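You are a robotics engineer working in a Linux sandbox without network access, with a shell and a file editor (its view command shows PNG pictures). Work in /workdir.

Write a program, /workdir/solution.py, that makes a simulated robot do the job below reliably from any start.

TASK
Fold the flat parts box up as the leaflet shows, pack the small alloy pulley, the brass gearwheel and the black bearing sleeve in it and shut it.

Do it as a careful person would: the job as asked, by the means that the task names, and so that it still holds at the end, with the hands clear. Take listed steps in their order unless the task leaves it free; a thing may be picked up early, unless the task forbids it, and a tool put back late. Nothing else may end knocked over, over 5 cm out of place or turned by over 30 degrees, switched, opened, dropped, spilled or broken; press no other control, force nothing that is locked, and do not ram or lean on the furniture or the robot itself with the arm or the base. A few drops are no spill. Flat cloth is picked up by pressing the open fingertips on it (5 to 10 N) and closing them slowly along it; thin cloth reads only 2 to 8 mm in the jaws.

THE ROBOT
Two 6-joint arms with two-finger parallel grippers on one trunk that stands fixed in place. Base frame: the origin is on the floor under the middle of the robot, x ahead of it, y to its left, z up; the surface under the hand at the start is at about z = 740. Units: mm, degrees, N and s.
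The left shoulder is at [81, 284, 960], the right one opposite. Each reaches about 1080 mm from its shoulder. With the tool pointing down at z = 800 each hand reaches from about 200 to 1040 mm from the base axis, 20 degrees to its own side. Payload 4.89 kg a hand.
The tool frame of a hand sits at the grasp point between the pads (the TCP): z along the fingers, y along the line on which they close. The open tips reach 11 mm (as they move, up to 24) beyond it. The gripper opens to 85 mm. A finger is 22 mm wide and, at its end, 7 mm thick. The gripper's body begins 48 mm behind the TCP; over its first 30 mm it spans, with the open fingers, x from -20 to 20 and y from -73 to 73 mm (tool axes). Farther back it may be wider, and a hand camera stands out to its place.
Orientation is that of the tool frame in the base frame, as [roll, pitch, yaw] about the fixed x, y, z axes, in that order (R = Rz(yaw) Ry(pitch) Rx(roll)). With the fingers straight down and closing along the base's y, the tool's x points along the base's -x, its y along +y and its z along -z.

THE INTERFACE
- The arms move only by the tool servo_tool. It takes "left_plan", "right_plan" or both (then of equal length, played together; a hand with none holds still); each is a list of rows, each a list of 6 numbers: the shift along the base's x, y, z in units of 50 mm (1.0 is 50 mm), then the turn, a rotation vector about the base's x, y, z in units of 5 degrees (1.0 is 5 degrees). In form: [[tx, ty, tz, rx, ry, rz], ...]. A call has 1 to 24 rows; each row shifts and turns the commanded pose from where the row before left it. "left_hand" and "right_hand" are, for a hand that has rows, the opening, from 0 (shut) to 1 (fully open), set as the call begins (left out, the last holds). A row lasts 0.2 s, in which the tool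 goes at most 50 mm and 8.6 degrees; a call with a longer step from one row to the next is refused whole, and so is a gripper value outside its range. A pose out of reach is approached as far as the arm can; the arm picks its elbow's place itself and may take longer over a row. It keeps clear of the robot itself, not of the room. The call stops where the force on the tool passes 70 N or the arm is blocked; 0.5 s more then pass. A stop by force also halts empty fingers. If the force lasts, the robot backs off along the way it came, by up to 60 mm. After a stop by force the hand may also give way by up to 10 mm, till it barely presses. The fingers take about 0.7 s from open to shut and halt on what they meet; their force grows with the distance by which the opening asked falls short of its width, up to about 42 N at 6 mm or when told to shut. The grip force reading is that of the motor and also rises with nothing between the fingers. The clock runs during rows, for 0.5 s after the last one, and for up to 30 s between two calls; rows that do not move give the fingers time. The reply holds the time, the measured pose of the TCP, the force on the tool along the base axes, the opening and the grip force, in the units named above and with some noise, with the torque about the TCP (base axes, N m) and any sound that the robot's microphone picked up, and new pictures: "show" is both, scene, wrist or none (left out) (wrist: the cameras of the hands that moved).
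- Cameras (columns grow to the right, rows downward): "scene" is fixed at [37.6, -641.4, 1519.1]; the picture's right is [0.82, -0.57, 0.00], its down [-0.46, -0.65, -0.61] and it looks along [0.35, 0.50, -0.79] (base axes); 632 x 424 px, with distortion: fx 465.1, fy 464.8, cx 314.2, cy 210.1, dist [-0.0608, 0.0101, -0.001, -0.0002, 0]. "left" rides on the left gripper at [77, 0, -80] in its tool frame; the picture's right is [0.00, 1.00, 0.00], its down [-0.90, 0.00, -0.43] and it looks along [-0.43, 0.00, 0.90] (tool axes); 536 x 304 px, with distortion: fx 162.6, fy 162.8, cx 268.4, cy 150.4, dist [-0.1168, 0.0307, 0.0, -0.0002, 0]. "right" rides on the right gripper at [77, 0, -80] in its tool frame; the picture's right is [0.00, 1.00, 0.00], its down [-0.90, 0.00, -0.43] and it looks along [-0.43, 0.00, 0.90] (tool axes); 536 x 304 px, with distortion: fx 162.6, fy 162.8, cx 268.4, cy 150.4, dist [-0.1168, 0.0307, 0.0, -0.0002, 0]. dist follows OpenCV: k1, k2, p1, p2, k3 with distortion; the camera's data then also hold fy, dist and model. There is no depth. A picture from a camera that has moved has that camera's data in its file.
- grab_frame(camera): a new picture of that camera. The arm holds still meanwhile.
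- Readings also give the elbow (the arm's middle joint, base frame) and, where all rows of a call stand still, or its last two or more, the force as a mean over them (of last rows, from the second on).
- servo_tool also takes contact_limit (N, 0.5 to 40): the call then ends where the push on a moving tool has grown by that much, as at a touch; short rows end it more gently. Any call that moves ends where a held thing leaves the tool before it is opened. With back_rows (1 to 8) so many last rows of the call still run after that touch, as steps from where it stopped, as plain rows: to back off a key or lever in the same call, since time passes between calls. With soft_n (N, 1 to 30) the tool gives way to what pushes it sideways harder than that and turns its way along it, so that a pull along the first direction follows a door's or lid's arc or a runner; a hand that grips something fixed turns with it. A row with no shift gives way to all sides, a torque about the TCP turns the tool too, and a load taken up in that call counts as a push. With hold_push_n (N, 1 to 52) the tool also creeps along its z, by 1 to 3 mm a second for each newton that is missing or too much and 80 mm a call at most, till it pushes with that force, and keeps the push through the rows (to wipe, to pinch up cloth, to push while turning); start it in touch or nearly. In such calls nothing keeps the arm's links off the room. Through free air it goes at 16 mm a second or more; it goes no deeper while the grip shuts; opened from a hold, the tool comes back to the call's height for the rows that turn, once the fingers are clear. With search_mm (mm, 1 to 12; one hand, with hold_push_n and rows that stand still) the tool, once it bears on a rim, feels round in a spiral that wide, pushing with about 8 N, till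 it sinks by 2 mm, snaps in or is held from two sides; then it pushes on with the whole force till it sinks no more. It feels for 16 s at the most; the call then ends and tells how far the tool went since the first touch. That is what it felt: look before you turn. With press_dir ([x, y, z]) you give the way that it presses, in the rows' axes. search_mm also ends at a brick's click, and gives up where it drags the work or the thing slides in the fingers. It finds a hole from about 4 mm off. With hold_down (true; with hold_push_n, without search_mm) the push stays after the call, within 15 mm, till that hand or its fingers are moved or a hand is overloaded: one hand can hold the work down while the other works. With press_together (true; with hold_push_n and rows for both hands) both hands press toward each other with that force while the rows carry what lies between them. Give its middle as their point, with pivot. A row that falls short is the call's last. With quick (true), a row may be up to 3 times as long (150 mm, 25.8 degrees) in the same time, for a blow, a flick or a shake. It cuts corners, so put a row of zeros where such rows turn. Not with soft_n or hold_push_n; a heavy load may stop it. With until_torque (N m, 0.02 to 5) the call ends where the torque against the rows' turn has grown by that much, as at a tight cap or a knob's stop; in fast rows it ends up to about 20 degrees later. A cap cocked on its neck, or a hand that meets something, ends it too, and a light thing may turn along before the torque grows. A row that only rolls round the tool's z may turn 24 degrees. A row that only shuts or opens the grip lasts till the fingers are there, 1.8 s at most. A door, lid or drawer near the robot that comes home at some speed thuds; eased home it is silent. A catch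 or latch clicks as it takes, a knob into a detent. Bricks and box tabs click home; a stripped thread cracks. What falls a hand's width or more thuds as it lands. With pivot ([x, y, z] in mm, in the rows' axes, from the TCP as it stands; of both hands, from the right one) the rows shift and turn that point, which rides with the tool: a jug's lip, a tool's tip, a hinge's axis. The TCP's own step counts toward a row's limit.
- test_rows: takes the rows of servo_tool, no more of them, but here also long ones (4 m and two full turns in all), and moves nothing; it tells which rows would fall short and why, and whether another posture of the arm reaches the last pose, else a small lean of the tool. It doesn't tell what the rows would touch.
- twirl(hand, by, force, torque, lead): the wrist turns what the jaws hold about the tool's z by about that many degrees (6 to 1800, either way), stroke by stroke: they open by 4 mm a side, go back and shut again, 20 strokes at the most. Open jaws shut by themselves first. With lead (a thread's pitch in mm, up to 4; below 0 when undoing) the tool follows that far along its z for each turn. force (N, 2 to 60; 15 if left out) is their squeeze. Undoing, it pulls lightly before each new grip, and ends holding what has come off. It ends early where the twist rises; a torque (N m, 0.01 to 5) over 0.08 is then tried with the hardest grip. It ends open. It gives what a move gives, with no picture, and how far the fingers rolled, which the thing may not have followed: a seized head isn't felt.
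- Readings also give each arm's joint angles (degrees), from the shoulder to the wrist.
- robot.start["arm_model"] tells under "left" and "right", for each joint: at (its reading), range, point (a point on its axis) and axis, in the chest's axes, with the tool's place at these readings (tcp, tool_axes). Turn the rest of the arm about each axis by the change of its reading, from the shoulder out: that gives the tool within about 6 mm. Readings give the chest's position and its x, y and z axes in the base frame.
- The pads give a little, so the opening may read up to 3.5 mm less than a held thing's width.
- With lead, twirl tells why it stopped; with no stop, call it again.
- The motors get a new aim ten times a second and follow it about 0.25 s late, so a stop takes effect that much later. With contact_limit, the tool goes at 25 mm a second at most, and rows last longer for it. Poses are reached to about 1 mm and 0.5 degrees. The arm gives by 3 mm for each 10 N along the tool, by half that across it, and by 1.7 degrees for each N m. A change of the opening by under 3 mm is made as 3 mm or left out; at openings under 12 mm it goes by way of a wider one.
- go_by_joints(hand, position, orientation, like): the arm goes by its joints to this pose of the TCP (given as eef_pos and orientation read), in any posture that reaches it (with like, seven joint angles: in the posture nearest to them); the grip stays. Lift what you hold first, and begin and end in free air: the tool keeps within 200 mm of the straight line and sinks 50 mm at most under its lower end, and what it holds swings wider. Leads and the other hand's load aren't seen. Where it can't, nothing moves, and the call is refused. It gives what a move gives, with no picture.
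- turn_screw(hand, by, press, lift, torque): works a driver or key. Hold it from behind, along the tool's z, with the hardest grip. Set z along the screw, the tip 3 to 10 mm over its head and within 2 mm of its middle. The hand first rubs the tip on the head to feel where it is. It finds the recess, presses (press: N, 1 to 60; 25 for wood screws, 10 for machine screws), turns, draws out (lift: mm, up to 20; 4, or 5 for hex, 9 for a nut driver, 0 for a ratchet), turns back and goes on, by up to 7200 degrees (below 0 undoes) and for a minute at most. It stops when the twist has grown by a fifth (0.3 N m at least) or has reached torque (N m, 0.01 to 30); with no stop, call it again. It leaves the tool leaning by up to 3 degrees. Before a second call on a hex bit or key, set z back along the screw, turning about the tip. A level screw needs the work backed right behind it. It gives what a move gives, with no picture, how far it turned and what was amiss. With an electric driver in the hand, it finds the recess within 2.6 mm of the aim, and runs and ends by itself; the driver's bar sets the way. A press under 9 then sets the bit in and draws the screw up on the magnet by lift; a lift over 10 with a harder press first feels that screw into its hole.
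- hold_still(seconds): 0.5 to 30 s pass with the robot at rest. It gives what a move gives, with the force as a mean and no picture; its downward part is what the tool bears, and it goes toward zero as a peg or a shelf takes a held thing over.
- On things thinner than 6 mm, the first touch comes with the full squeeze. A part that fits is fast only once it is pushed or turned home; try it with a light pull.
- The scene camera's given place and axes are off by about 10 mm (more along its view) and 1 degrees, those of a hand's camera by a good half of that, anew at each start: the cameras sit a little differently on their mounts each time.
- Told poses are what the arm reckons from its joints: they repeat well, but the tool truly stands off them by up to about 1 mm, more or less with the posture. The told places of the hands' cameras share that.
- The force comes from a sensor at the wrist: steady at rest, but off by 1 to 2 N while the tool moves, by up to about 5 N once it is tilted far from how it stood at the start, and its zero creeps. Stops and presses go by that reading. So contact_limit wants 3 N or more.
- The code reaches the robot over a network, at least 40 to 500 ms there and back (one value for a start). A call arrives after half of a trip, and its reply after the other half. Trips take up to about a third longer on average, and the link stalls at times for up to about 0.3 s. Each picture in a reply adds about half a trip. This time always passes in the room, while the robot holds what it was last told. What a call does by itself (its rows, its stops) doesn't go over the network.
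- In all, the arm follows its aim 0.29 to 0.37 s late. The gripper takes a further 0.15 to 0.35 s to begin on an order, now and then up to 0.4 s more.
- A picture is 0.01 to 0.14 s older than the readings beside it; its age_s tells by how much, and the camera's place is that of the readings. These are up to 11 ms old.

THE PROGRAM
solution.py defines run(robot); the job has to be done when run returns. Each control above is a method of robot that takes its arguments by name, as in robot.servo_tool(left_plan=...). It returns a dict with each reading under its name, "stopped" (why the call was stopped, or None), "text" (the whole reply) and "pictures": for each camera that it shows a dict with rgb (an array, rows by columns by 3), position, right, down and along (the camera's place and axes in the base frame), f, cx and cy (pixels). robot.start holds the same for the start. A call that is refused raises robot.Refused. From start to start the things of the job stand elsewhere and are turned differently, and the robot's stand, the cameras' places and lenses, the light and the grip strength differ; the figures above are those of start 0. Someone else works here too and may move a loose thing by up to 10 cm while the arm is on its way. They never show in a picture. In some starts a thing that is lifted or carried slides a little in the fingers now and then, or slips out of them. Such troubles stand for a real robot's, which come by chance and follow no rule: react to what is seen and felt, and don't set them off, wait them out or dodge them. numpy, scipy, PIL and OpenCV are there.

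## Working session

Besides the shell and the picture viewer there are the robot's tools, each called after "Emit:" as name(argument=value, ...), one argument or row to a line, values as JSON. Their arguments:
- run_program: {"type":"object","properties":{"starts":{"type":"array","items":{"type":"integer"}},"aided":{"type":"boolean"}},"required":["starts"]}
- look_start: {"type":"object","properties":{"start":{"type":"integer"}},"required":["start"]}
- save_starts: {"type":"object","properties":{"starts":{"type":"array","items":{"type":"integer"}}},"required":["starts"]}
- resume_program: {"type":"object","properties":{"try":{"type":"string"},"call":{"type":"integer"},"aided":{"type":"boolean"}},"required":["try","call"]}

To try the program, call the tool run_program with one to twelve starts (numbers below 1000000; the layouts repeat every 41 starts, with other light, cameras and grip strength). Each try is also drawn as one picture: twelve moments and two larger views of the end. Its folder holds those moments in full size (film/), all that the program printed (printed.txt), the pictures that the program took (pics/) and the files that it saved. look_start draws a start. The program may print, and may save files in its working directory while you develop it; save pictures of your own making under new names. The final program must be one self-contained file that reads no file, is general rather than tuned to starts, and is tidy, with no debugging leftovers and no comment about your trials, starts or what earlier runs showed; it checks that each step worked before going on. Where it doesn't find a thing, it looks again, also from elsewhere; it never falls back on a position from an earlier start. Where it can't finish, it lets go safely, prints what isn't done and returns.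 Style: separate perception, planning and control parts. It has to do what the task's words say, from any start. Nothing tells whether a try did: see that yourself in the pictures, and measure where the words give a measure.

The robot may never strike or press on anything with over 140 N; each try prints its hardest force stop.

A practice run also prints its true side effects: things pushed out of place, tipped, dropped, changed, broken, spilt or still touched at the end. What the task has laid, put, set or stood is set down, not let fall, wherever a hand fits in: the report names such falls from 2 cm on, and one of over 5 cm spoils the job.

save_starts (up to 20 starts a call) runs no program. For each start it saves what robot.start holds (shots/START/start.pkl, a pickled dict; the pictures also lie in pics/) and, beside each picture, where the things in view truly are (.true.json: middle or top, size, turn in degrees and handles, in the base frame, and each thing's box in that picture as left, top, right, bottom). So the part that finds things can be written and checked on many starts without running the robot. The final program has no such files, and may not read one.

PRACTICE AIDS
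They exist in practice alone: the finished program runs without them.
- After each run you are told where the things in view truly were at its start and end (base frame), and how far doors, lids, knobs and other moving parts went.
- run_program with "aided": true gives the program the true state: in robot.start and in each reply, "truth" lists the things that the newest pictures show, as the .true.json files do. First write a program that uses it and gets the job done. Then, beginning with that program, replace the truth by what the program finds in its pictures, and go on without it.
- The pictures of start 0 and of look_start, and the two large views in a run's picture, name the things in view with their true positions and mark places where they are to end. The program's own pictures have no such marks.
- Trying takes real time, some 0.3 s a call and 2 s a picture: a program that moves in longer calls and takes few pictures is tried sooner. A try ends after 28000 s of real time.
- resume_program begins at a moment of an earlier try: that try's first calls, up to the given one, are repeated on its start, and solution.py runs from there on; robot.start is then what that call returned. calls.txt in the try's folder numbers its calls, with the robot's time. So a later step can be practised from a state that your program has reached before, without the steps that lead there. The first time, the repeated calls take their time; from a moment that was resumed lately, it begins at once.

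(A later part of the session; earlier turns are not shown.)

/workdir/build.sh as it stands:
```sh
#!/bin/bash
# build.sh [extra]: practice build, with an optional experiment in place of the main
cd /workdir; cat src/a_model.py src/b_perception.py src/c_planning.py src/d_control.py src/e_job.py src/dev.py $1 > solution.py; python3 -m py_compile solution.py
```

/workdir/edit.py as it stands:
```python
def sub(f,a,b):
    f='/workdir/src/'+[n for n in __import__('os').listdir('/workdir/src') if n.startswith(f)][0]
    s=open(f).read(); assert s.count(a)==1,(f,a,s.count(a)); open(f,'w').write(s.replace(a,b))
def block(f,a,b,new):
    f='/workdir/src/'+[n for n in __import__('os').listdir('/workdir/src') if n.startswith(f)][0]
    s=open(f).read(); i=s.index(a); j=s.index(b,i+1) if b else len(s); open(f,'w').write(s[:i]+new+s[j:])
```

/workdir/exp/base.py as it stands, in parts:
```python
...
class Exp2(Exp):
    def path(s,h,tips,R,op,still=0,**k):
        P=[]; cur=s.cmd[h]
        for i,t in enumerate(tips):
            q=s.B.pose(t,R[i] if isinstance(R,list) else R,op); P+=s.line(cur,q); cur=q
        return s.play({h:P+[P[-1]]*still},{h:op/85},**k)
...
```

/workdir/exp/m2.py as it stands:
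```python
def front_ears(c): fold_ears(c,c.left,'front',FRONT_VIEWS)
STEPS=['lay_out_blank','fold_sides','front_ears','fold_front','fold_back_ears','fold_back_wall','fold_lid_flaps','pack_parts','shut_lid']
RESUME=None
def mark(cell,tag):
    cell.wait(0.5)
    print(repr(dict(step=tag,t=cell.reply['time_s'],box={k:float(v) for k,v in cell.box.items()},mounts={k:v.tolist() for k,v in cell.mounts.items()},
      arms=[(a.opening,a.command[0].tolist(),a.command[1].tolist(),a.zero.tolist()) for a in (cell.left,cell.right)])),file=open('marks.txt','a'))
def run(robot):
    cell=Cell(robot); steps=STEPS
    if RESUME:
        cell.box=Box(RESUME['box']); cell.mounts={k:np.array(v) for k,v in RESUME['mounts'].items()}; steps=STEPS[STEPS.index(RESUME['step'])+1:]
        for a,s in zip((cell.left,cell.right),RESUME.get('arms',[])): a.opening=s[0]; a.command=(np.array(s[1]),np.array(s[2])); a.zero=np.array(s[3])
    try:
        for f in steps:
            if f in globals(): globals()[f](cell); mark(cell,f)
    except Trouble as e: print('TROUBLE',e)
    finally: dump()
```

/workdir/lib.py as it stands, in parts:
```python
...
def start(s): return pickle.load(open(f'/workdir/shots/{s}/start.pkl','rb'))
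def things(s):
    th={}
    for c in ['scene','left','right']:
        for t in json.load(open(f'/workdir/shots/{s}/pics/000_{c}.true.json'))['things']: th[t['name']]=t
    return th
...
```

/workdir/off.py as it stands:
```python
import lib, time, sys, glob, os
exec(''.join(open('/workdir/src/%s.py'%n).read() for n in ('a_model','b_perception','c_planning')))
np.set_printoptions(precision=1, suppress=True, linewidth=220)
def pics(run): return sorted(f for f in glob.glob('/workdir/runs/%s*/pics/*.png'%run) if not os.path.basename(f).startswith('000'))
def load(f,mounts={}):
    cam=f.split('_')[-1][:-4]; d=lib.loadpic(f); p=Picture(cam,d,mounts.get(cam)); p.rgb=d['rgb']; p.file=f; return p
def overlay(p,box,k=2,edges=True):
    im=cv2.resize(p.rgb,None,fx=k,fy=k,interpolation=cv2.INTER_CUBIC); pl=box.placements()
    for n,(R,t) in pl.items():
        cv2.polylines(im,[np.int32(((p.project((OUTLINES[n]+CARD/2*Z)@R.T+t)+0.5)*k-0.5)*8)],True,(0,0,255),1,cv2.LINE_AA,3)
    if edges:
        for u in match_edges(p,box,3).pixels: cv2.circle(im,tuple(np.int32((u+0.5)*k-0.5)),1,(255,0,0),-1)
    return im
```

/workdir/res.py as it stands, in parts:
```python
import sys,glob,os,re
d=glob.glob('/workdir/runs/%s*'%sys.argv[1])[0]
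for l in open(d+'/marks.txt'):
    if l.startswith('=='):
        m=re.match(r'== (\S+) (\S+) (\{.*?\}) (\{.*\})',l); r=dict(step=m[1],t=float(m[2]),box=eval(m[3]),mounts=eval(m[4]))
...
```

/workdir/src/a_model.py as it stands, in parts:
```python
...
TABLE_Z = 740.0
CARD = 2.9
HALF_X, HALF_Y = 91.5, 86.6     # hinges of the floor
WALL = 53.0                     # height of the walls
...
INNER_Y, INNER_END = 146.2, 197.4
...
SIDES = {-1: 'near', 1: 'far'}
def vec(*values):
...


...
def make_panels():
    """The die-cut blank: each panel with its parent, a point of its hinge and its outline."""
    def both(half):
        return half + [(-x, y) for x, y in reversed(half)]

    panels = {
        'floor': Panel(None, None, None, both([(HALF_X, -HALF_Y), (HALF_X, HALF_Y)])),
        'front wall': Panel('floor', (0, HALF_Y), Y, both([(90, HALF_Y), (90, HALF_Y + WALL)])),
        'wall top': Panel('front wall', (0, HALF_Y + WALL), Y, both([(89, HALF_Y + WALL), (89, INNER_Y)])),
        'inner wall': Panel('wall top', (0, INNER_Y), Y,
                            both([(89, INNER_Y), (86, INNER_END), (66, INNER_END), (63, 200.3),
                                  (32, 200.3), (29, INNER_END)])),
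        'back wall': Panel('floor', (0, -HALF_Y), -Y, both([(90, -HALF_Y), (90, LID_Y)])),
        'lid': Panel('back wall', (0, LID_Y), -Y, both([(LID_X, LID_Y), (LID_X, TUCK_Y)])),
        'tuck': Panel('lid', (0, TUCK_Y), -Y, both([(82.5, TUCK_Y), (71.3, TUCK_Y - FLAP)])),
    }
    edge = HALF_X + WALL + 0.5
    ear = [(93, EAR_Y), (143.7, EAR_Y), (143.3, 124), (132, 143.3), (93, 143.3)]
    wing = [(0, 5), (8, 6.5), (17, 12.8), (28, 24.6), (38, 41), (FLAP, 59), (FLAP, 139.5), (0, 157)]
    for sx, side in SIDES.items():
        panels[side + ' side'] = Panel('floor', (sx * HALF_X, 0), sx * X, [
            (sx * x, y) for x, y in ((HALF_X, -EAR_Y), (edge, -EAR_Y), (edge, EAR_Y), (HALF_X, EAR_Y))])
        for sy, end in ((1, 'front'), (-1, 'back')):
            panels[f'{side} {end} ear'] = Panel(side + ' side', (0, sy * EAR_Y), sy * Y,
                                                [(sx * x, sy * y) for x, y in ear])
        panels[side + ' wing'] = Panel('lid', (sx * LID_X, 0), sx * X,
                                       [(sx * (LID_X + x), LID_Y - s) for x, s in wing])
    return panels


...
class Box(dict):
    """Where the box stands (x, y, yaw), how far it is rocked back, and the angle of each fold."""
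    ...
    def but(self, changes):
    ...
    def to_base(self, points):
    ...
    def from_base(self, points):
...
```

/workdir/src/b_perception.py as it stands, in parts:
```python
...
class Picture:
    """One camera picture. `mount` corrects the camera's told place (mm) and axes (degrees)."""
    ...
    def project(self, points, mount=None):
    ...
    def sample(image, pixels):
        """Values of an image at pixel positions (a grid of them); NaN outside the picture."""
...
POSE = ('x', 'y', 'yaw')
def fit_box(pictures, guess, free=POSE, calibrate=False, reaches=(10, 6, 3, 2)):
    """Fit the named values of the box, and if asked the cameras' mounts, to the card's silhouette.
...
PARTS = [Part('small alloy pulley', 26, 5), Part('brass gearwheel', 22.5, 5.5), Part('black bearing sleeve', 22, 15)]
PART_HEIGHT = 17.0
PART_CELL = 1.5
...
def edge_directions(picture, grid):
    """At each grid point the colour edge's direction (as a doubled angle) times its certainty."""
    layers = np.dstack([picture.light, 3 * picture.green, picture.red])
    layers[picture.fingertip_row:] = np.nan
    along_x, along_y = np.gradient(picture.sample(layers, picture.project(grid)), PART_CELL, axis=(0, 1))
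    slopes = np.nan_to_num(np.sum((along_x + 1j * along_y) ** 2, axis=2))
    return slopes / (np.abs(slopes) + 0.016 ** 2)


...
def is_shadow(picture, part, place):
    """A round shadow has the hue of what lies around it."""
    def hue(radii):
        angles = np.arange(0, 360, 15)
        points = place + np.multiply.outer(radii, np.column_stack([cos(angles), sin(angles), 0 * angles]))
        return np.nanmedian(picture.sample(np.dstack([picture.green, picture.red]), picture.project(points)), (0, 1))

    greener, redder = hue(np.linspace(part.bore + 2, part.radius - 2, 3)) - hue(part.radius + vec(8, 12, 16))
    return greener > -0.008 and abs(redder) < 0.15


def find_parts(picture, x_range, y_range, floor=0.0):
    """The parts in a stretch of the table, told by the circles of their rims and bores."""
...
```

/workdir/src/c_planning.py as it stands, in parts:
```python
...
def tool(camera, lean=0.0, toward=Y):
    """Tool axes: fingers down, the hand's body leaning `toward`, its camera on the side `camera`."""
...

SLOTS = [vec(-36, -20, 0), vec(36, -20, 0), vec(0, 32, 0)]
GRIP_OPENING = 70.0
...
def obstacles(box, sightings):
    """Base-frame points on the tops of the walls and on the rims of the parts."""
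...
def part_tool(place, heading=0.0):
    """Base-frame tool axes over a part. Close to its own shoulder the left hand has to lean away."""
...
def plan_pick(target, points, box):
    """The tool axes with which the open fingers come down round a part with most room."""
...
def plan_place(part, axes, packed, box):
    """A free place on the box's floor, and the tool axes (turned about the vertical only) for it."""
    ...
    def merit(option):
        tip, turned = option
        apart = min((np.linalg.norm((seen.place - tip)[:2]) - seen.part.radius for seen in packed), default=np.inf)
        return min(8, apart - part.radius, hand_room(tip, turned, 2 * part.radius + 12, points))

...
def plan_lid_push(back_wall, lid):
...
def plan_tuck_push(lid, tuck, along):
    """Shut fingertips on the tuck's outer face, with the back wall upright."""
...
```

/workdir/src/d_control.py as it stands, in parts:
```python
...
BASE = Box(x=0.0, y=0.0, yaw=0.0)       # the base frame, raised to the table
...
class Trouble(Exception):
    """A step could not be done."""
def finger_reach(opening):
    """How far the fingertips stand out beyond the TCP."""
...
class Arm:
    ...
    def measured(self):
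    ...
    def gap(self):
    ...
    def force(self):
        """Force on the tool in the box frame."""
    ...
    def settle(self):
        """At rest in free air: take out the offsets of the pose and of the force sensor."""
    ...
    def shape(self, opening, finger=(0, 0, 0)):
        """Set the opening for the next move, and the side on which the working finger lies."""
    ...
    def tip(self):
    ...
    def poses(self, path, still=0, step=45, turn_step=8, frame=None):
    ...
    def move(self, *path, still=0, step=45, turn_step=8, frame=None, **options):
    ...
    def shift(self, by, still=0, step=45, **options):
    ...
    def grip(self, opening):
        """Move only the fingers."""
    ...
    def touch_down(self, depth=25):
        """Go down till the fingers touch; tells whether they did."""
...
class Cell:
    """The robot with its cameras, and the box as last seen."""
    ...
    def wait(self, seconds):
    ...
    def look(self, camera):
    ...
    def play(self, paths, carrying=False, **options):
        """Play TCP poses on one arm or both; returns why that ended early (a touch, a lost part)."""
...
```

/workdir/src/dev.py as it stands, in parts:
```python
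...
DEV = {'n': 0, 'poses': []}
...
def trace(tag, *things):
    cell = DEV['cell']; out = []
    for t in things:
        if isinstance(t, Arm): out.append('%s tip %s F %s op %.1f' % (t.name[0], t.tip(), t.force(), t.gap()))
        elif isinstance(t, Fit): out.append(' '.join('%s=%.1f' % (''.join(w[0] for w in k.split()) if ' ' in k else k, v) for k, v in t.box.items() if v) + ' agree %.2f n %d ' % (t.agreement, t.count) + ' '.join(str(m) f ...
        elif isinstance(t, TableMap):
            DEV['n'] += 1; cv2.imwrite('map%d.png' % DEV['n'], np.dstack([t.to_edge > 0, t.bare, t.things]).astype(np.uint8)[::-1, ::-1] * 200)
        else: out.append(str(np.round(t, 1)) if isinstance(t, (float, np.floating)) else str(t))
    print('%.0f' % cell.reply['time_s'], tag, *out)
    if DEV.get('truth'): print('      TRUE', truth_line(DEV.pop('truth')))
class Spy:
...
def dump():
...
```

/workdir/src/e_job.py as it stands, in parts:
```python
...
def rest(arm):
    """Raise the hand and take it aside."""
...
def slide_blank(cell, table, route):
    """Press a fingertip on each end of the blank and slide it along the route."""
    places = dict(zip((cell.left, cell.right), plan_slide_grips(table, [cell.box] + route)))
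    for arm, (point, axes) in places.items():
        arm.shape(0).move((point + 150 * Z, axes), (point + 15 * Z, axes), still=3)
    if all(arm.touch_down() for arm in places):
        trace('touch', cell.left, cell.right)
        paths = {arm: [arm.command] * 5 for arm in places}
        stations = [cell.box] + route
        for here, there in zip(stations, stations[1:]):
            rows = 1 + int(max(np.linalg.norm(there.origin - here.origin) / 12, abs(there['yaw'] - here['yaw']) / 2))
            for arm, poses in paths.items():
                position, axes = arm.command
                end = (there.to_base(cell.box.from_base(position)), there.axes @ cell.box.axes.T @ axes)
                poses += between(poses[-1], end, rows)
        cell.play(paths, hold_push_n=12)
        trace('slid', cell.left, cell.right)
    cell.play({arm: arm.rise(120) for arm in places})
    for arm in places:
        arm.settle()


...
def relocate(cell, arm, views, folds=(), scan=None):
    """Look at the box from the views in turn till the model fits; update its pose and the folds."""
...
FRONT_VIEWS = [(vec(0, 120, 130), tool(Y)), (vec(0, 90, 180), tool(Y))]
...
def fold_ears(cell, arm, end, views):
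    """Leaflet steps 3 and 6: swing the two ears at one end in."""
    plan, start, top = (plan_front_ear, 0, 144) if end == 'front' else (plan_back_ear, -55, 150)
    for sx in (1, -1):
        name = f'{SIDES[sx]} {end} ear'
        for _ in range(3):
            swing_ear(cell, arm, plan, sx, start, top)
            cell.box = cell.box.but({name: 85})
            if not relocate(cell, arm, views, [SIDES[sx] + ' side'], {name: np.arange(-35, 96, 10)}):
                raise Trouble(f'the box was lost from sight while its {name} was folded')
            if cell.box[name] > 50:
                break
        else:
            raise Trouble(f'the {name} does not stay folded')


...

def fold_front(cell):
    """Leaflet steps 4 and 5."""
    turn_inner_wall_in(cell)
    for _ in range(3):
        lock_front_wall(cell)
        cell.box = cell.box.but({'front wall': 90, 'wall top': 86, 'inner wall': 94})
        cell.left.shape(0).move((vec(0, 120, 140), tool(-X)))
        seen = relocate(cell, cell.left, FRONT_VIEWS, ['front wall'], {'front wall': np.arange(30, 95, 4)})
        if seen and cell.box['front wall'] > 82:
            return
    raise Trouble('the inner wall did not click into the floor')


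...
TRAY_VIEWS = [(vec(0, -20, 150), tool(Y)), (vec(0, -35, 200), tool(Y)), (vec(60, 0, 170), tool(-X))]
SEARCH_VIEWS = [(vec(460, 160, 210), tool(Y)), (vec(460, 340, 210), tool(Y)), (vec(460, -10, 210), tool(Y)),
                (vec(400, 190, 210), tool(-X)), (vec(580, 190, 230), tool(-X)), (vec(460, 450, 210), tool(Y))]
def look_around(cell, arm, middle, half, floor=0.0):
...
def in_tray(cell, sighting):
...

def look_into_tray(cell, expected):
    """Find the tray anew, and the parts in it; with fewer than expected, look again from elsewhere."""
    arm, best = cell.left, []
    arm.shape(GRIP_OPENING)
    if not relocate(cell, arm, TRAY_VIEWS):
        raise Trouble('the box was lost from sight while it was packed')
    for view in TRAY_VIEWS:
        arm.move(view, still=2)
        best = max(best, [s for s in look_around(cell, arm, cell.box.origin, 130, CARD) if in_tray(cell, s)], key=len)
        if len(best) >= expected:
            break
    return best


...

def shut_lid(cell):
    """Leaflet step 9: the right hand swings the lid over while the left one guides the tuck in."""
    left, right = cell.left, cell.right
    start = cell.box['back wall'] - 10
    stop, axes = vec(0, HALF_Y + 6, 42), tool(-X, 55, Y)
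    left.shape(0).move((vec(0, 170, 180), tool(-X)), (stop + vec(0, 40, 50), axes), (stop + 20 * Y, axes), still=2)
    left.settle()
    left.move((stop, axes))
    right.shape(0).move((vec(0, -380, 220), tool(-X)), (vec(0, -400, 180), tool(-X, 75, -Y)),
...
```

View /workdir/v/m.png

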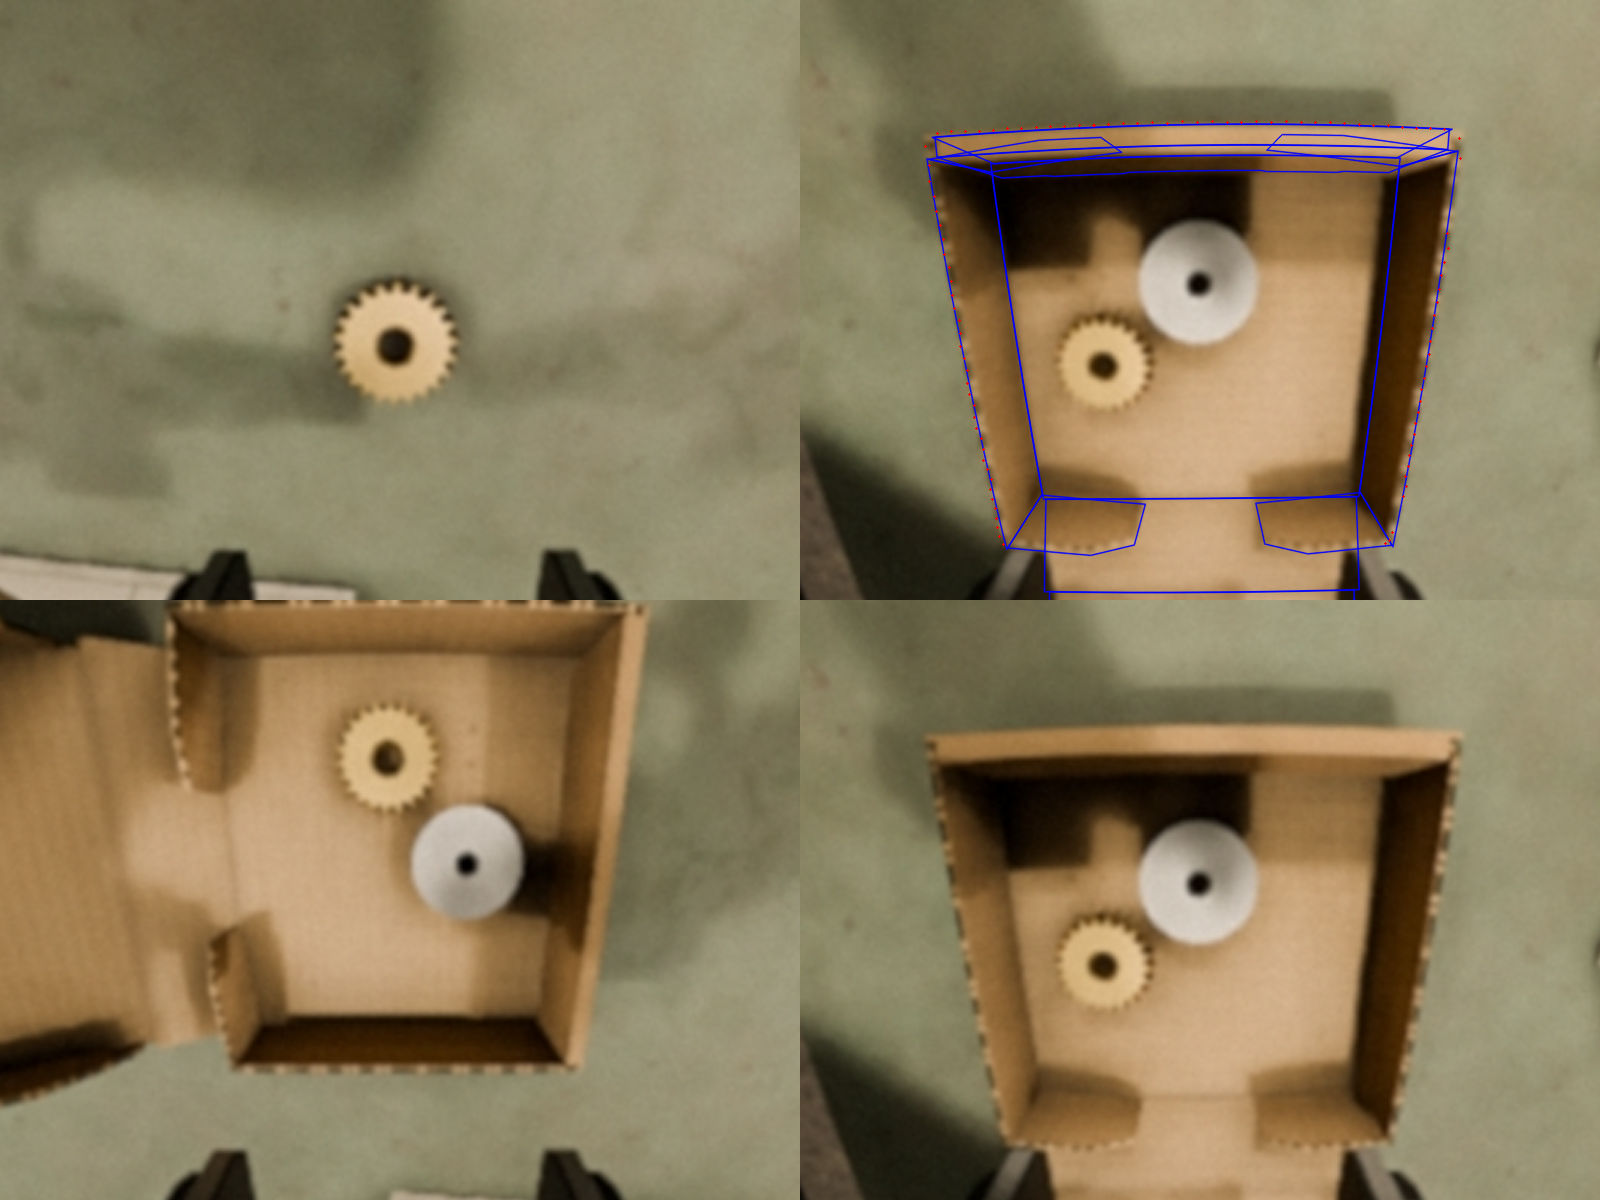

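```bash
cd /workdir; cat > /tmp/ed1.py <<'E'
import sys; sys.path.insert(0,'/workdir')
from edit import *
sub('b_',"""    along_x, along_y = np.gradient(picture.sample(layers, picture.project(grid)), PART_CELL, axis=(0, 1))
""","""    from_above = cv2.GaussianBlur(picture.sample(layers, picture.project(grid)), (7, 7), 1.8 / PART_CELL)
    along_x, along_y = np.gradient(from_above, PART_CELL, axis=(0, 1))
""")
sub('b_',"0.016 ** 2","0.013 ** 2")
sub('b_','''    """A round shadow has the hue of what lies around it."""''','''    """A round shadow can pass for a ring with a wide bore, but it has the hue of what lies around it."""''')
sub('b_',"    return greener > -0.008 and abs(redder) < 0.15","    return part.bore > 10 and greener > -0.008 and abs(redder) < 0.15")
sub('a_',"both([(90, HALF_Y), (90, HALF_Y + WALL)])","both([(92.5, HALF_Y), (92.5, HALF_Y + WALL)])")
sub('a_',"both([(89, HALF_Y + WALL), (89, INNER_Y)])","both([(92.5, HALF_Y + WALL), (92.5, INNER_Y)])")
E
python3 /tmp/ed1.py; cat > tp9.py <<'E'
from off import *
import json
r=eval(open(glob.glob('runs/050*/marks.txt')[0]).readlines()[-1]); M={k:np.array(v) for k,v in r['mounts'].items()}; box=Box(r['box'])
box=box.but({'front wall':89.5,'near side':89.4,'far side':89.4,'wall top':83,'inner wall':97})
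F=[f for f in pics('051') if 'left' in f]
for f in F[:16]:
    p=load(f,M); t=time.time(); S=find_parts(p,(150,800),(-400,450),0); t=time.time()-t; fit=fit_box([p],box)
    print(os.path.basename(f),[(s.part.name[:5],s.place[:2],round(s.score,2)) for s in S],round(t,1),np.array([fit.box[k] for k in POSE]),round(fit.agreement,2),fit.count)
for s in range(44):
    T=lib.things(s); p=Picture('left',lib.start(s)['pictures']['left']); S=find_parts(p,(150,800),(-120,500)); 
    for q in PARTS:
        c=np.array(T[q.name]['centre']); u=p.project(c+np.array([[32,0,9],[-32,0,9],[0,32,9],[0,-32,9]]))
        vis=not((u<0).any() or (u[:,0]>535).any() or (u[:,1]>170).any()); hit=[x for x in S if np.linalg.norm(x.place-c)<25]
        if vis and (not hit or hit[0].part!=q): print(s,'missed',q.name,hit)
        S=[x for x in S if not any(x is h for h in hit)]
    if S: print(s,'false',S)
E
python3 tp9.py
```

```text
303_left.png [('small', array([442.5, 273.5]), 0.93), ('brass', array([570. , 192.5]), 0.91), ('brass', array([313.5, 297.5]), 0.72)] 0.7 [ 443.  -241.9    0.9] 0.9 185
306_left.png [('small', array([444. , 273.5]), 0.9)] 0.6 [ 444.4 -249.7    1.9] 0.0 0
316_left.png [('small', array([ 445.5, -217. ]), 0.87)] 0.7 [ 444.5 -247.8    1.5] 0.88 96
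318_left.png [('small', array([ 444., -217.]), 0.88)] 0.6 [ 444.2 -247.8    1.5] 0.88 91
320_left.png [('brass', array([571.5, 192.5]), 0.91), ('black', array([309., 302.]), 0.7)] 0.7 [ 443.1 -242.5    0.9] 0.93 185
322_left.png [('brass', array([571.5, 192.5]), 0.89)] 0.6 [ 444.4 -249.7    1.9] 0.0 0
333_left.png [('small', array([ 445.5, -217. ]), 0.88), ('brass', array([ 399. , -254.5]), 0.72)] 0.7 [ 444.5 -247.9    1.6] 0.89 90
335_left.png [('small', array([ 445.5, -217. ]), 0.88), ('brass', array([ 399. , -254.5]), 0.71)] 0.7 [ 444.6 -247.9    1.6] 0.88 89
337_left.png [('small', array([ 444. , -215.5]), 0.92), ('brass', array([ 399. , -254.5]), 0.78)] 0.7 [ 444.2 -246.8    1.6] 0.77 129
339_left.png [('small', array([ 444. , -215.5]), 0.93), ('brass', array([ 399. , -254.5]), 0.73)] 0.7 [ 445.9 -246.6    1.5] 0.88 92
342_left.png [('black', array([309., 302.]), 0.72)] 0.7 [ 443.  -242.3    0.9] 0.94 178
344_left.png [('black', array([306., 302.]), 0.75)] 0.6 [ 444.4 -249.7    1.9] 0.0 0
354_left.png [('small', array([ 445.5, -217. ]), 0.87), ('black', array([ 394.5, -274. ]), 0.73)] 0.8 [ 444.5 -248.     1.5] 0.88 94
356_left.png [('small', array([ 445.5, -217. ]), 0.89), ('black', array([ 396. , -272.5]), 0.74)] 0.7 [ 444.6 -247.7    1.7] 0.87 90
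358_left.png [('small', array([ 444., -217.]), 0.92), ('black', array([ 396., -271.]), 0.69)] 0.7 [ 444.2 -247.5    1.5] 0.77 122
361_left.png [('small', array([ 444. , -215.5]), 0.93), ('black', array([ 396., -268.]), 0.74)] 0.7 [ 446.1 -246.8    1.5] 0.86 88
```

```bash
cd /workdir; cat > /tmp/ed1.py <<'E'
import sys; sys.path.insert(0,'/workdir')
from edit import *
sub('c_',"SLOTS = [vec(-36, -20, 0), vec(36, -20, 0), vec(0, 32, 0)]","SLOTS = [vec(-38, -14, 0), vec(38, -14, 0), vec(0, 35, 0)]")
sub('c_',"return min(8, apart - part.radius,","return min(5, apart - part.radius,")
block('e_','def look_into_tray(','def shut_lid(cell):','''def near_any(sighting, others):
    return any(np.linalg.norm((sighting.place - other.place)[:2]) < 15 for other in others)


def look_into_tray(cell, expected):
    """Find the tray anew, and the parts in it; with fewer than expected, look again from elsewhere."""
    arm, inside = cell.left, []
    arm.shape(GRIP_OPENING)
    if not relocate(cell, arm, TRAY_VIEWS):
        raise Trouble('the box was lost from sight while it was packed')
    for view in TRAY_VIEWS:
        arm.move(view, still=2)
        inside += [seen for seen in look_around(cell, arm, cell.box.origin, 130, CARD)
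                   if in_tray(cell, seen) and not near_any(seen, inside)]
        if len(inside) >= expected:
            break
    return inside


def parts_on_table(cell):
    """Go from view to view over the table; yields each part that is seen beside the box."""
    for view in SEARCH_VIEWS:
        cell.left.shape(GRIP_OPENING).move(view, still=2, frame=BASE)
        for sighting in look_around(cell, cell.left, vec(470, view[0][1], 0), 340):
            if not in_tray(cell, sighting):
                yield sighting


def pick(cell, target):
    """Look at a part from close by and grip it. Returns it as seen there, or None."""
    arm, inside = cell.left, in_tray(cell, target)
    for _ in range(3):
        view = BASE.from_base(target.place) + vec(35, 0, 85), part_tool(target.place)
        arm.shape(GRIP_OPENING).move(view, still=2, frame=BASE)
        near = [seen for seen in look_around(cell, arm, target.place, 150, CARD * inside)
                if in_tray(cell, seen) == inside]
        if not near:
            return None
        last, target = target, min(near, key=lambda seen: np.linalg.norm(seen.place - target.place))
        if near_any(target, [last]):
            break
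    axes = plan_pick(target, obstacles(cell.box, [seen for seen in near if seen is not target]), cell.box)
    top = BASE.from_base(target.place)
    arm.move((top + 55 * Z, axes), (top + 8 * Z, axes), still=2, frame=BASE)
    arm.settle()
    tip_height = 9 + 11 * np.linalg.norm(axes[:2, 2])
    if not arm.move((top + (tip_height - PART_HEIGHT) * Z, axes), step=5, frame=BASE, contact_limit=4):
        arm.grip(0)
        trace('  gripped', arm)
        if 36 < arm.gap() < 57:
            return target
        arm.grip(GRIP_OPENING)
    arm.shift(90 * Z)
    return None


def carry_in(cell, held, others):
    """Carry the part low to the box, over its front wall, and set it down. Returns where, or None."""
    arm, box = cell.left, cell.box
    position, axes = arm.command
    start = position + finger_reach(0) * axes[:, 2]
    end, end_axes = plan_place(held.part, axes, others, box)
    over, gate = WALL + CARD + 9, box.to_base((0, HALF_Y + 75, 0))

    def at(place, height):
        return vec(*place[:2], height)

    if in_tray(cell, held):
        path = [(at(start, 28), axes)]
    else:
        path = [(at(start, 25), axes), (at(gate, 25), end_axes), (at(gate, over), end_axes),
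                (at(box.to_base((0, 40, 0)), over), end_axes), (at(end, 45), end_axes)]
    lost = arm.move(*path, (at(end, 28), end_axes), step=25, still=2, frame=BASE, carrying=True)
    trace('  carried', arm)
    if not lost and arm.gap() > 36:
        arm.settle()
        arm.shift(-28 * Z, step=4, contact_limit=3.5, carrying=True)
        trace('  down', arm)
    placed = not lost and arm.gap() > 36 and arm.tip()[2] < 16
    arm.grip(2 * held.part.radius + 10)
    arm.shift(110 * Z)
    return held._replace(place=at(end, TABLE_Z + CARD + PART_HEIGHT)) if placed else None


def pack_parts(cell):
    """Set the parts down in the box one by one. One that has fallen in is taken up and set down anew."""
    rest(cell.right)
    cell.left.shape(GRIP_OPENING).move((vec(0, 150, 200), tool(Y)))
    packed, strays = [], []
    for _ in range(14):
        held = next(filter(None, (pick(cell, seen) for seen in strays or parts_on_table(cell))), None)
        if held:
            placed = carry_in(cell, held, packed + [seen for seen in strays if not near_any(seen, [held])])
            packed += [placed] if placed else []
        elif strays:
            packed += strays
        elif len(packed) >= len(PARTS):
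            return
        inside = look_into_tray(cell, min(len(packed), len(PARTS)))
        strays = [seen for seen in inside if not near_any(seen, packed)]
        if strays:
            packed = [known for known in packed if near_any(known, inside)]
        elif len(inside) == len(PARTS):
            return
    raise Trouble('not all the parts could be found and packed')


''')
sub('e_',"""        if seen and cell.box['front wall'] > 82:
            return
""","""        if seen and cell.box['front wall'] > 82:
            cell.box = cell.box.but(LOCKED_FRONT)
            return
""")
sub('e_',"cell.box.but({'front wall': 90, 'wall top': 86, 'inner wall': 94})","cell.box.but(LOCKED_FRONT)")
sub('e_','''def fold_front(cell):''','''LOCKED_FRONT = {'front wall': 89.5, 'wall top': 84, 'inner wall': 96, 'near side': 89.4, 'far side': 89.4,
                'near front ear': 89.5, 'far front ear': 89.5}


def fold_front(cell):''')
sub('e_',"relocate(cell, arm, views, [SIDES[sx] + ' side'], {name: np.arange(-35, 96, 10)})","relocate(cell, arm, views, folds, {name: np.arange(-35, 96, 10)})")
sub('e_',"""        name = f'{SIDES[sx]} {end} ear'
""","""        name, folds = f'{SIDES[sx]} {end} ear', [SIDES[sx] + ' side'] if end == 'front' else []
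""")
sub('dev',"' '.join('%s=%.1f' % (''.join(w[0] for w in k.split()) if ' ' in k else k, v) for k, v in t.box.items() if v)","' '.join('%s=%.1f' % (k, v) for k, v in t.box.items() if v != cell.box[k] or k in POSE)")
sub('dev',"""    if DEV.get('truth'): print(""","""    if DEV.get('truth') and tag in ('look', 'survey'): print(""")
E
python3 /tmp/ed1.py; echo "RESUME['box'].update(LOCKED_FRONT)" > exp/x.py; python3 res.py 050 fold_lid_flaps exp/x.py
```

```text
050_start0 ['253', '573.6', 's', 'hold_still']
```

Emit:
resume_program(
  try="050_start0",
  call=253,
  aided=true,
)

```text
start 0: the program ran to its end; ended at 721 s after 72 calls; force stops 0; side effects: none; picture: runs/052_start0/film.png
truly, at the start (base frame, mm): flat parts box middle [458.0, -101.0, 741.0], turned 144.0 degrees; small alloy pulley middle [443.0, 273.0, 748.0], turned -92.0 degrees; flat parts box inside top [457.0, -103.0, 743.0], turned 144.0 degrees; brass gearwheel middle [571.0, 192.0, 748.0], turned -84.0 degrees; black bearing sleeve middle [306.0, 302.0, 748.0], turned -39.0 degrees; flat parts box left side middle [554.0, -171.0, 741.0], turned to 0.0 degrees (shut 90.0, open 0.0); flat parts box left front ear middle [620.0, -80.0, 741.0], turned to -0.0 degrees (shut 90.0, open 0.0); leaflet middle [772.0, -48.0, 873.0], turned -95.0 degrees; flat parts box front wall middle [525.0, -10.0, 741.0], turned to -0.0 degrees (shut 90.0, open 0.0); flat parts box wall top middle [542.0, 14.0, 741.0], turned to -0.0 degrees (shut 90.0, open 0.0); flat parts box left back ear middle [488.0, -262.0, 741.0], turned to 0.0 degrees (shut 90.0, open 0.0); flat parts box inner wall middle [559.0, 38.0, 741.0], turned to -0.0 degrees (shut 90.0, open 0.0); flat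 parts box back wall middle [392.0, -193.0, 741.0], turned to -0.0 degrees (shut 90.0, open 0.0); flat parts box right side middle [363.0, -32.0, 741.0], turned to 0.0 degrees (shut 90.0, open 0.0); flat parts box right front ear middle [429.0, 59.0, 741.0], turned to -0.0 degrees (shut 90.0, open 0.0); flat parts box right back ear middle [297.0, -123.0, 741.0], turned to 0.0 degrees (shut 90.0, open 0.0)
truly, at the end (base frame, mm): flat parts box middle [444.0, -248.0, 741.0], turned -178.0 degrees; small alloy pulley middle [406.0, -266.0, 751.0], turned -92.0 degrees; flat parts box inside top [444.0, -250.0, 743.0], turned -178.0 degrees; brass gearwheel middle [484.0, -261.0, 751.0], turned -84.0 degrees; black bearing sleeve middle [444.0, -220.0, 751.0], turned -129.0 degrees; flat parts box wall top middle [441.0, -165.0, 795.0], turned to 81.0 degrees (shut 90.0, open 0.0); flat parts box back wall middle [446.0, -336.0, 768.0], turned to 87.7 degrees (shut 90.0, open 0.0); flat parts box front wall middle [441.0, -161.0, 768.0], turned to 89.5 degrees (shut 90.0, open 0.0); flat parts box inner wall middle [442.0, -168.0, 769.0], turned to 98.1 degrees (shut 90.0, open 0.0); flat parts box left back ear middle [508.0, -330.0, 768.0], turned to 89.7 degrees (shut 90.0, open 0.0); flat parts box right back ear middle [384.0, -333.0, 768.0], turned to 89.5 degrees (shut 90.0, open 0.0); flat parts box lid middle [444.0, -255.0, 792.0], turned to 94.0 degrees (shut 90.0, open 0.0); flat parts box left lid wing middle [529.0, -250.0, 771.0], turned to 96.0 degrees (shut 90.0, open 0.0); flat parts box right lid wing middle [359.0, -255.0, 771.0], turned to 95.7 degrees (shut 90.0, open 0.0); flat parts box left side middle [535.0, -246.0, 768.0], turned to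 89.6 degrees (shut 90.0, open 0.0); flat parts box right side middle [352.0, -250.0, 768.0], turned to 89.6 degrees (shut 90.0, open 0.0)
truly, parts that move: flat parts box left side turns from 90 (shut) to 0 (open) degrees: 0 at the start, 0 to 89.6 on the way, 89.6 at the end; flat parts box left front ear turns from 90 (shut) to 0 (open) degrees: -0 at the start, -0 to -0 on the way, -0 at the end; flat parts box front wall turns from 90 (shut) to 0 (open) degrees: -0 at the start, -0 to 89.5 on the way, 89.5 at the end; flat parts box wall top turns from 90 (shut) to 0 (open) degrees: -0 at the start, -0 to 81.1 on the way, 81 at the end; flat parts box left back ear turns from 90 (shut) to 0 (open) degrees: 0 at the start, 0 to 90 on the way, 89.7 at the end; flat parts box inner wall turns from 90 (shut) to 0 (open) degrees: -0 at the start, -0 to 98.1 on the way, 98.1 at the end; flat parts box back wall turns from 90 (shut) to 0 (open) degrees: -0 at the start, -0 to 90.5 on the way, 87.7 at the end; flat parts box right side turns from 90 (shut) to 0 (open) degrees: 0 at the start, 0 to 89.6 on the way, 89.6 at the end
582 parts ('small', array([443.5, 273. ]), 0.96) ('brass', array([571., 192.]), 0.91) ('black', array([308.5, 301.5]), 0.75)
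586 parts ('small', array([443.5, 273. ]), 0.91)
592   gripped l tip [ 16.8 521.9   4.9] F [-0.  -0.6  0.9] op 51.5
600   carried l tip [-38.9 -14.4  31.4] F [-0.2 -0.3 -0.2] op 51.5
602   down l tip [-38.6 -14.8   7.9] F [ 0.9 -0.2  1.3] op 51.5
609 look x=444.6 y=-247.7 yaw=1.5 agree 0.89 n 88 
      TRUE bw=34 fw=90 iw=98 lbe=86 llw=97 ls=89 lf=63 rbe=85 rlw=96 rs=89 wt=81 @444,-248,2
611 parts ('small', array([ 406.1, -265.2]), 0.9)
614 parts ('brass', array([569.5, 192. ]), 0.91) ('brass', array([313., 297.]), 0.77)
619 parts ('brass', array([571., 192.]), 0.89)
625   gripped l tip [137.7 436.3   3.7] F [-0.1  0.  -0.1] op 47.6
632   carried l tip [ 38.9 -14.   31. ] F [ 0.7 -0.  -1.4] op 47.6
634   down l tip [ 38.7 -14.3   6.9] F [-1.1  0.7  0.2] op 47.6
641 look x=444.4 y=-247.6 yaw=1.4 agree 0.92 n 83 
      TRUE bw=34 fw=90 iw=98 lbe=86 llw=97 ls=89 lf=63 rbe=85 rlw=96 rs=89 wt=81 @444,-248,2
643 parts ('small', array([ 407.4, -265.1]), 0.9) ('brass', array([ 483.9, -260.6]), 0.91)
647 parts ('brass', array([311.5, 297. ]), 0.71)
651 parts ('brass', array([301., 303.]), 0.69)
657   gripped l tip [-130.4  554.8    5.6] F [-0.8 -0.9  0.9] op 43.2
665   carried l tip [-0.6 34.1 29.7] F [-0.1 -0.9 -1. ] op 43.2
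667   down l tip [-0.2 33.9  8.5] F [-0.3  0.4  1.8] op 43.2
672 look x=444.4 y=-247.8 yaw=1.5 agree 0.90 n 76 
      TRUE bw=34 fw=90 iw=98 lbe=86 llw=97 ls=89 lf=63 rbe=85 rlw=96 rs=89 wt=81 @444,-248,2
674 parts ('small', array([ 405.9, -265.3]), 0.91) ('brass', array([ 483.9, -260.8]), 0.92) ('black', array([ 443.4, -221.8]), 0.73)
692   lid 50 l tip [ 0.7 92.5 41.9] F [-0.2 -0.3 -0.2] op 0.0 r tip [  0.2   3.6 134.1] F [ 0.4 -1.6  1.6] op 0.0
696   lid 66 r tip [  0.1  22.4 106.4] F [-0.5 -1.2  1.4] op 0.0
701   tuck in l tip [ 0.6 77.8 65.8] F [-1.5  0.2 -0.8] op 0.0 r tip [ 0.3 31.2 80.4] F [-0.8 -0.5  2.3] op 0.0
706   lid 84 r tip [-0.1 32.9 69.9] F [ 0.3 -0.3  2. ] op 0.0
707   lid 88 r tip [ 0.2 34.3 61.3] F [ 0.4 -0.2  1.8] op 0.0
709   lid 91 r tip [ 0.5 34.1 54.8] F [0.2 0.1 2.9] op 0.0
711   lid 92 r tip [ 0.4 34.2 54.3] F [-1.   0.2  6.4] op 0.0
720 look x=443.1 y=-247.2 yaw=0.7 agree 0.84 n 163 
      TRUE bw=88 fw=90 iw=98 lbe=90 llw=96 ls=90 lid=94 lf=86 rbe=90 rlw=96 rs=89 wt=81 @444,-248,2
```

View /workdir/runs/052_start0/film.png

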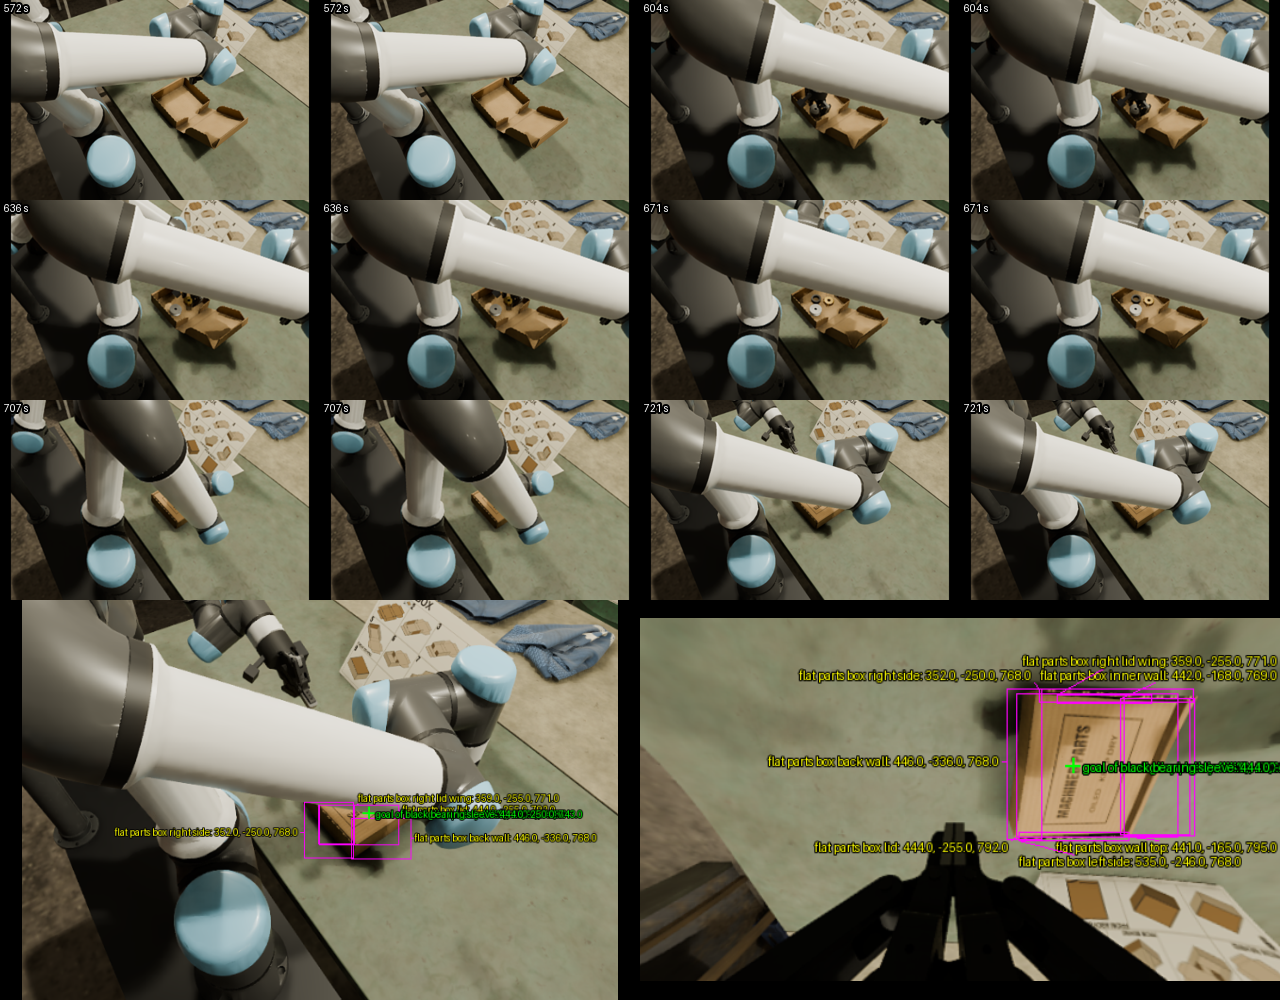

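```bash
cd /workdir
mkdir -p bak; cp -r src bak/src_052; ls runs/052_start0/pics | tail -4
```

```text
353_left.json
353_left.png
375_right.json
375_right.png
```

```bash
cd /workdir; cat > /tmp/ed1.py <<'E'
import sys; sys.path.insert(0,'/workdir')
from edit import *
block('e_','def shut_lid(cell):',None,'''def swing_lid_over(cell):
    """The right hand pushes the lid up and over; the left one keeps the box from sliding away."""
    left, right = cell.left, cell.right
    stop, axes = vec(0, HALF_Y + 6, 42), tool(-X, 55, Y)
    left.shape(0).move((vec(0, 170, 180), tool(-X)), (stop + vec(0, 40, 50), axes), (stop + 20 * Y, axes), (stop, axes))
    start = min(34, cell.box['back wall']) - 10
    right.shape(0).move((vec(0, -400, 230), tool(-X)), (vec(0, -400, 180), tool(-X, 75, -Y)),
                        (vec(0, -350, 90), tool(-X, 75, -Y)), plan_lid_push(start, 0), still=2)
    right.settle()
    right.move(*[plan_lid_push(a, 0) for a in np.linspace(start, 90, 12)],
               *[plan_lid_push(90, a) for a in np.linspace(10, 50, 9)], still=2)
    trace('  lid 50', left, right)
    left.move((vec(0, 150, 70), axes), (vec(0, 160, 120), tool(-X, 65, Y)))
    right.move(*[plan_lid_push(90, a) for a in (55, 60, 66)], still=2)


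def guide_tuck_in(cell):
    """The left hand bends the sprung tuck behind the front wall as the right one lowers the lid."""
    left, right, tuck = cell.left, cell.right, cell.box['tuck']
    point, axes = plan_tuck_push(66, tuck - 8, 33)
    left.move((point + vec(0, 25, 15), axes), (point, axes), still=2)
    steps = [(67, a, 33) for a in np.linspace(tuck, 108, 7)]
    steps += [(69, 108, 33), (71, 108, 33), (73, 107, 33), (75, 106, 30), (77, 104, 26), (79, 102, 20)]
    cell.play({left: left.poses([plan_tuck_push(*step) for step in steps], still=2),
               right: right.poses([plan_lid_push(90, step[0]) for step in steps])})
    trace('  tuck in', left, right)
    left.shift(vec(0, 45, 25))
    left.move((vec(0, 230, 200), tool(-X, 30, Y)))


def press_lid_home(cell):
    right = cell.right
    for lid in (84, 88, 90, 91):
        right.move(plan_lid_push(90, lid), step=5, still=3)
        trace('  lid', lid, right)
        if right.force()[2] > 12:
            break
    cell.wait(4)
    right.shift(15 * Z, step=5)
    right.shift(vec(0, -40, 150))


LID_VIEWS = [(vec(-20, -20, 150), tool(-X)), (vec(0, -90, 210), tool(-X))]


def shut_lid(cell):
    """Leaflet step 9. The tuck's spring against the front wall keeps the lid shut."""
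    sprung_tuck = cell.box['tuck']
    for _ in range(3):
        cell.box = cell.box.but({'tuck': sprung_tuck})
        swing_lid_over(cell)
        guide_tuck_in(cell)
        press_lid_home(cell)
        cell.right.shape(85).move((vec(0, -120, 240), tool(-X)))
        cell.wait(4)
        cell.box = cell.box.but({'back wall': 88, 'lid': 92, 'tuck': 86})
        seen = relocate(cell, cell.right, LID_VIEWS, ['lid'], {'lid': np.arange(20, 97, 4)})
        if seen and cell.box['lid'] > 87:
            return
    raise Trouble('the lid does not stay shut')


def withdraw(arm):
    """Set down or release what the hand holds, and take it clear of the work."""
    arm.command = arm.measured()
    if arm.opening == 0 and arm.gap() > 1.5:
        if arm.gap() > 36:
            arm.touch_down(70)
        arm.grip(arm.gap() + 15)
    rest(arm)


def fold_front_ears(cell):
    fold_ears(cell, cell.left, 'front', FRONT_VIEWS)


STEPS = [
    (lay_out_blank, 'laying the blank out'),
    (fold_sides, 'folding the sides up'),
    (fold_front_ears, 'folding the front ears in'),
    (fold_front, 'folding and locking the front wall'),
    (fold_back_ears, 'folding the back ears in'),
    (fold_back_wall, 'folding the back wall up'),
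    (fold_lid_flaps, "folding the lid's wings and tuck"),
    (pack_parts, 'packing the pulley, the gearwheel and the sleeve'),
    (shut_lid, 'shutting the lid'),
]


def run(robot):
    cell = Cell(robot)
    for number, (step, _) in enumerate(STEPS):
        try:
            step(cell)
        except (Trouble, robot.Refused) as trouble:
            print(f'Stopped: {trouble}. Not done: {"; ".join(name for _, name in STEPS[number:])}.')
            break
    else:
        print('The box is folded, packed and shut.')
    for arm in sorted((cell.left, cell.right), key=lambda arm: -arm.measured()[0][2]):
        try:
            withdraw(arm)
        except (Trouble, robot.Refused) as trouble:
            print(f'The {arm.name} hand could not be taken clear: {trouble}.')

''')
sub('e_',"""    if all(arm.touch_down() for arm in places):
""","""    fit = fit_box([cell.look(arm.name) for arm in places], cell.box)
    trace('look', fit)
    still_there = fit.agreement > 0.4 and np.linalg.norm(fit.box.origin - cell.box.origin) < 10
    if still_there and all(arm.touch_down() for arm in places):
""")
E
python3 /tmp/ed1.py; cat > exp/m2.py <<'E'
RESUME=None
def mark(cell,tag):
    cell.wait(0.5)
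    print(repr(dict(step=tag,t=cell.reply['time_s'],box={k:float(v) for k,v in cell.box.items()},mounts={k:v.tolist() for k,v in cell.mounts.items()},
      arms=[(a.opening,a.command[0].tolist(),a.command[1].tolist(),a.zero.tolist()) for a in (cell.left,cell.right)])),file=open('marks.txt','a'))
def marked(f):
    def g(cell):
        global RESUME
        if RESUME and 'box' in RESUME:
            cell.box=Box(RESUME['box']); cell.mounts={k:np.array(v) for k,v in RESUME['mounts'].items()}
            for a,s in zip((cell.left,cell.right),RESUME.get('arms',[])): a.opening=s[0]; a.command=(np.array(s[1]),np.array(s[2])); a.zero=np.array(s[3])
            RESUME=None
        f(cell); mark(cell,f.__name__)
    return g
_run=run; _print=print; LOG=[]
def print(*a,**k):
    if 'file' in k: return _print(*a,**k)
    s=' '.join(map(str,a)); LOG.append(s); _print(s,file=open('log.txt','a'))
def run(robot):
    global STEPS
    if RESUME: STEPS=STEPS[[f.__name__ for f,_ in STEPS].index(RESUME['step'])+1:]
    STEPS=[(marked(f),n) for f,n in STEPS]
    try: _run(robot)
    finally: dump(); _print('\n'.join(l[:200] for l in LOG[-3:]))
E
./build.sh exp/m2.py
```

```text
(no output)
```

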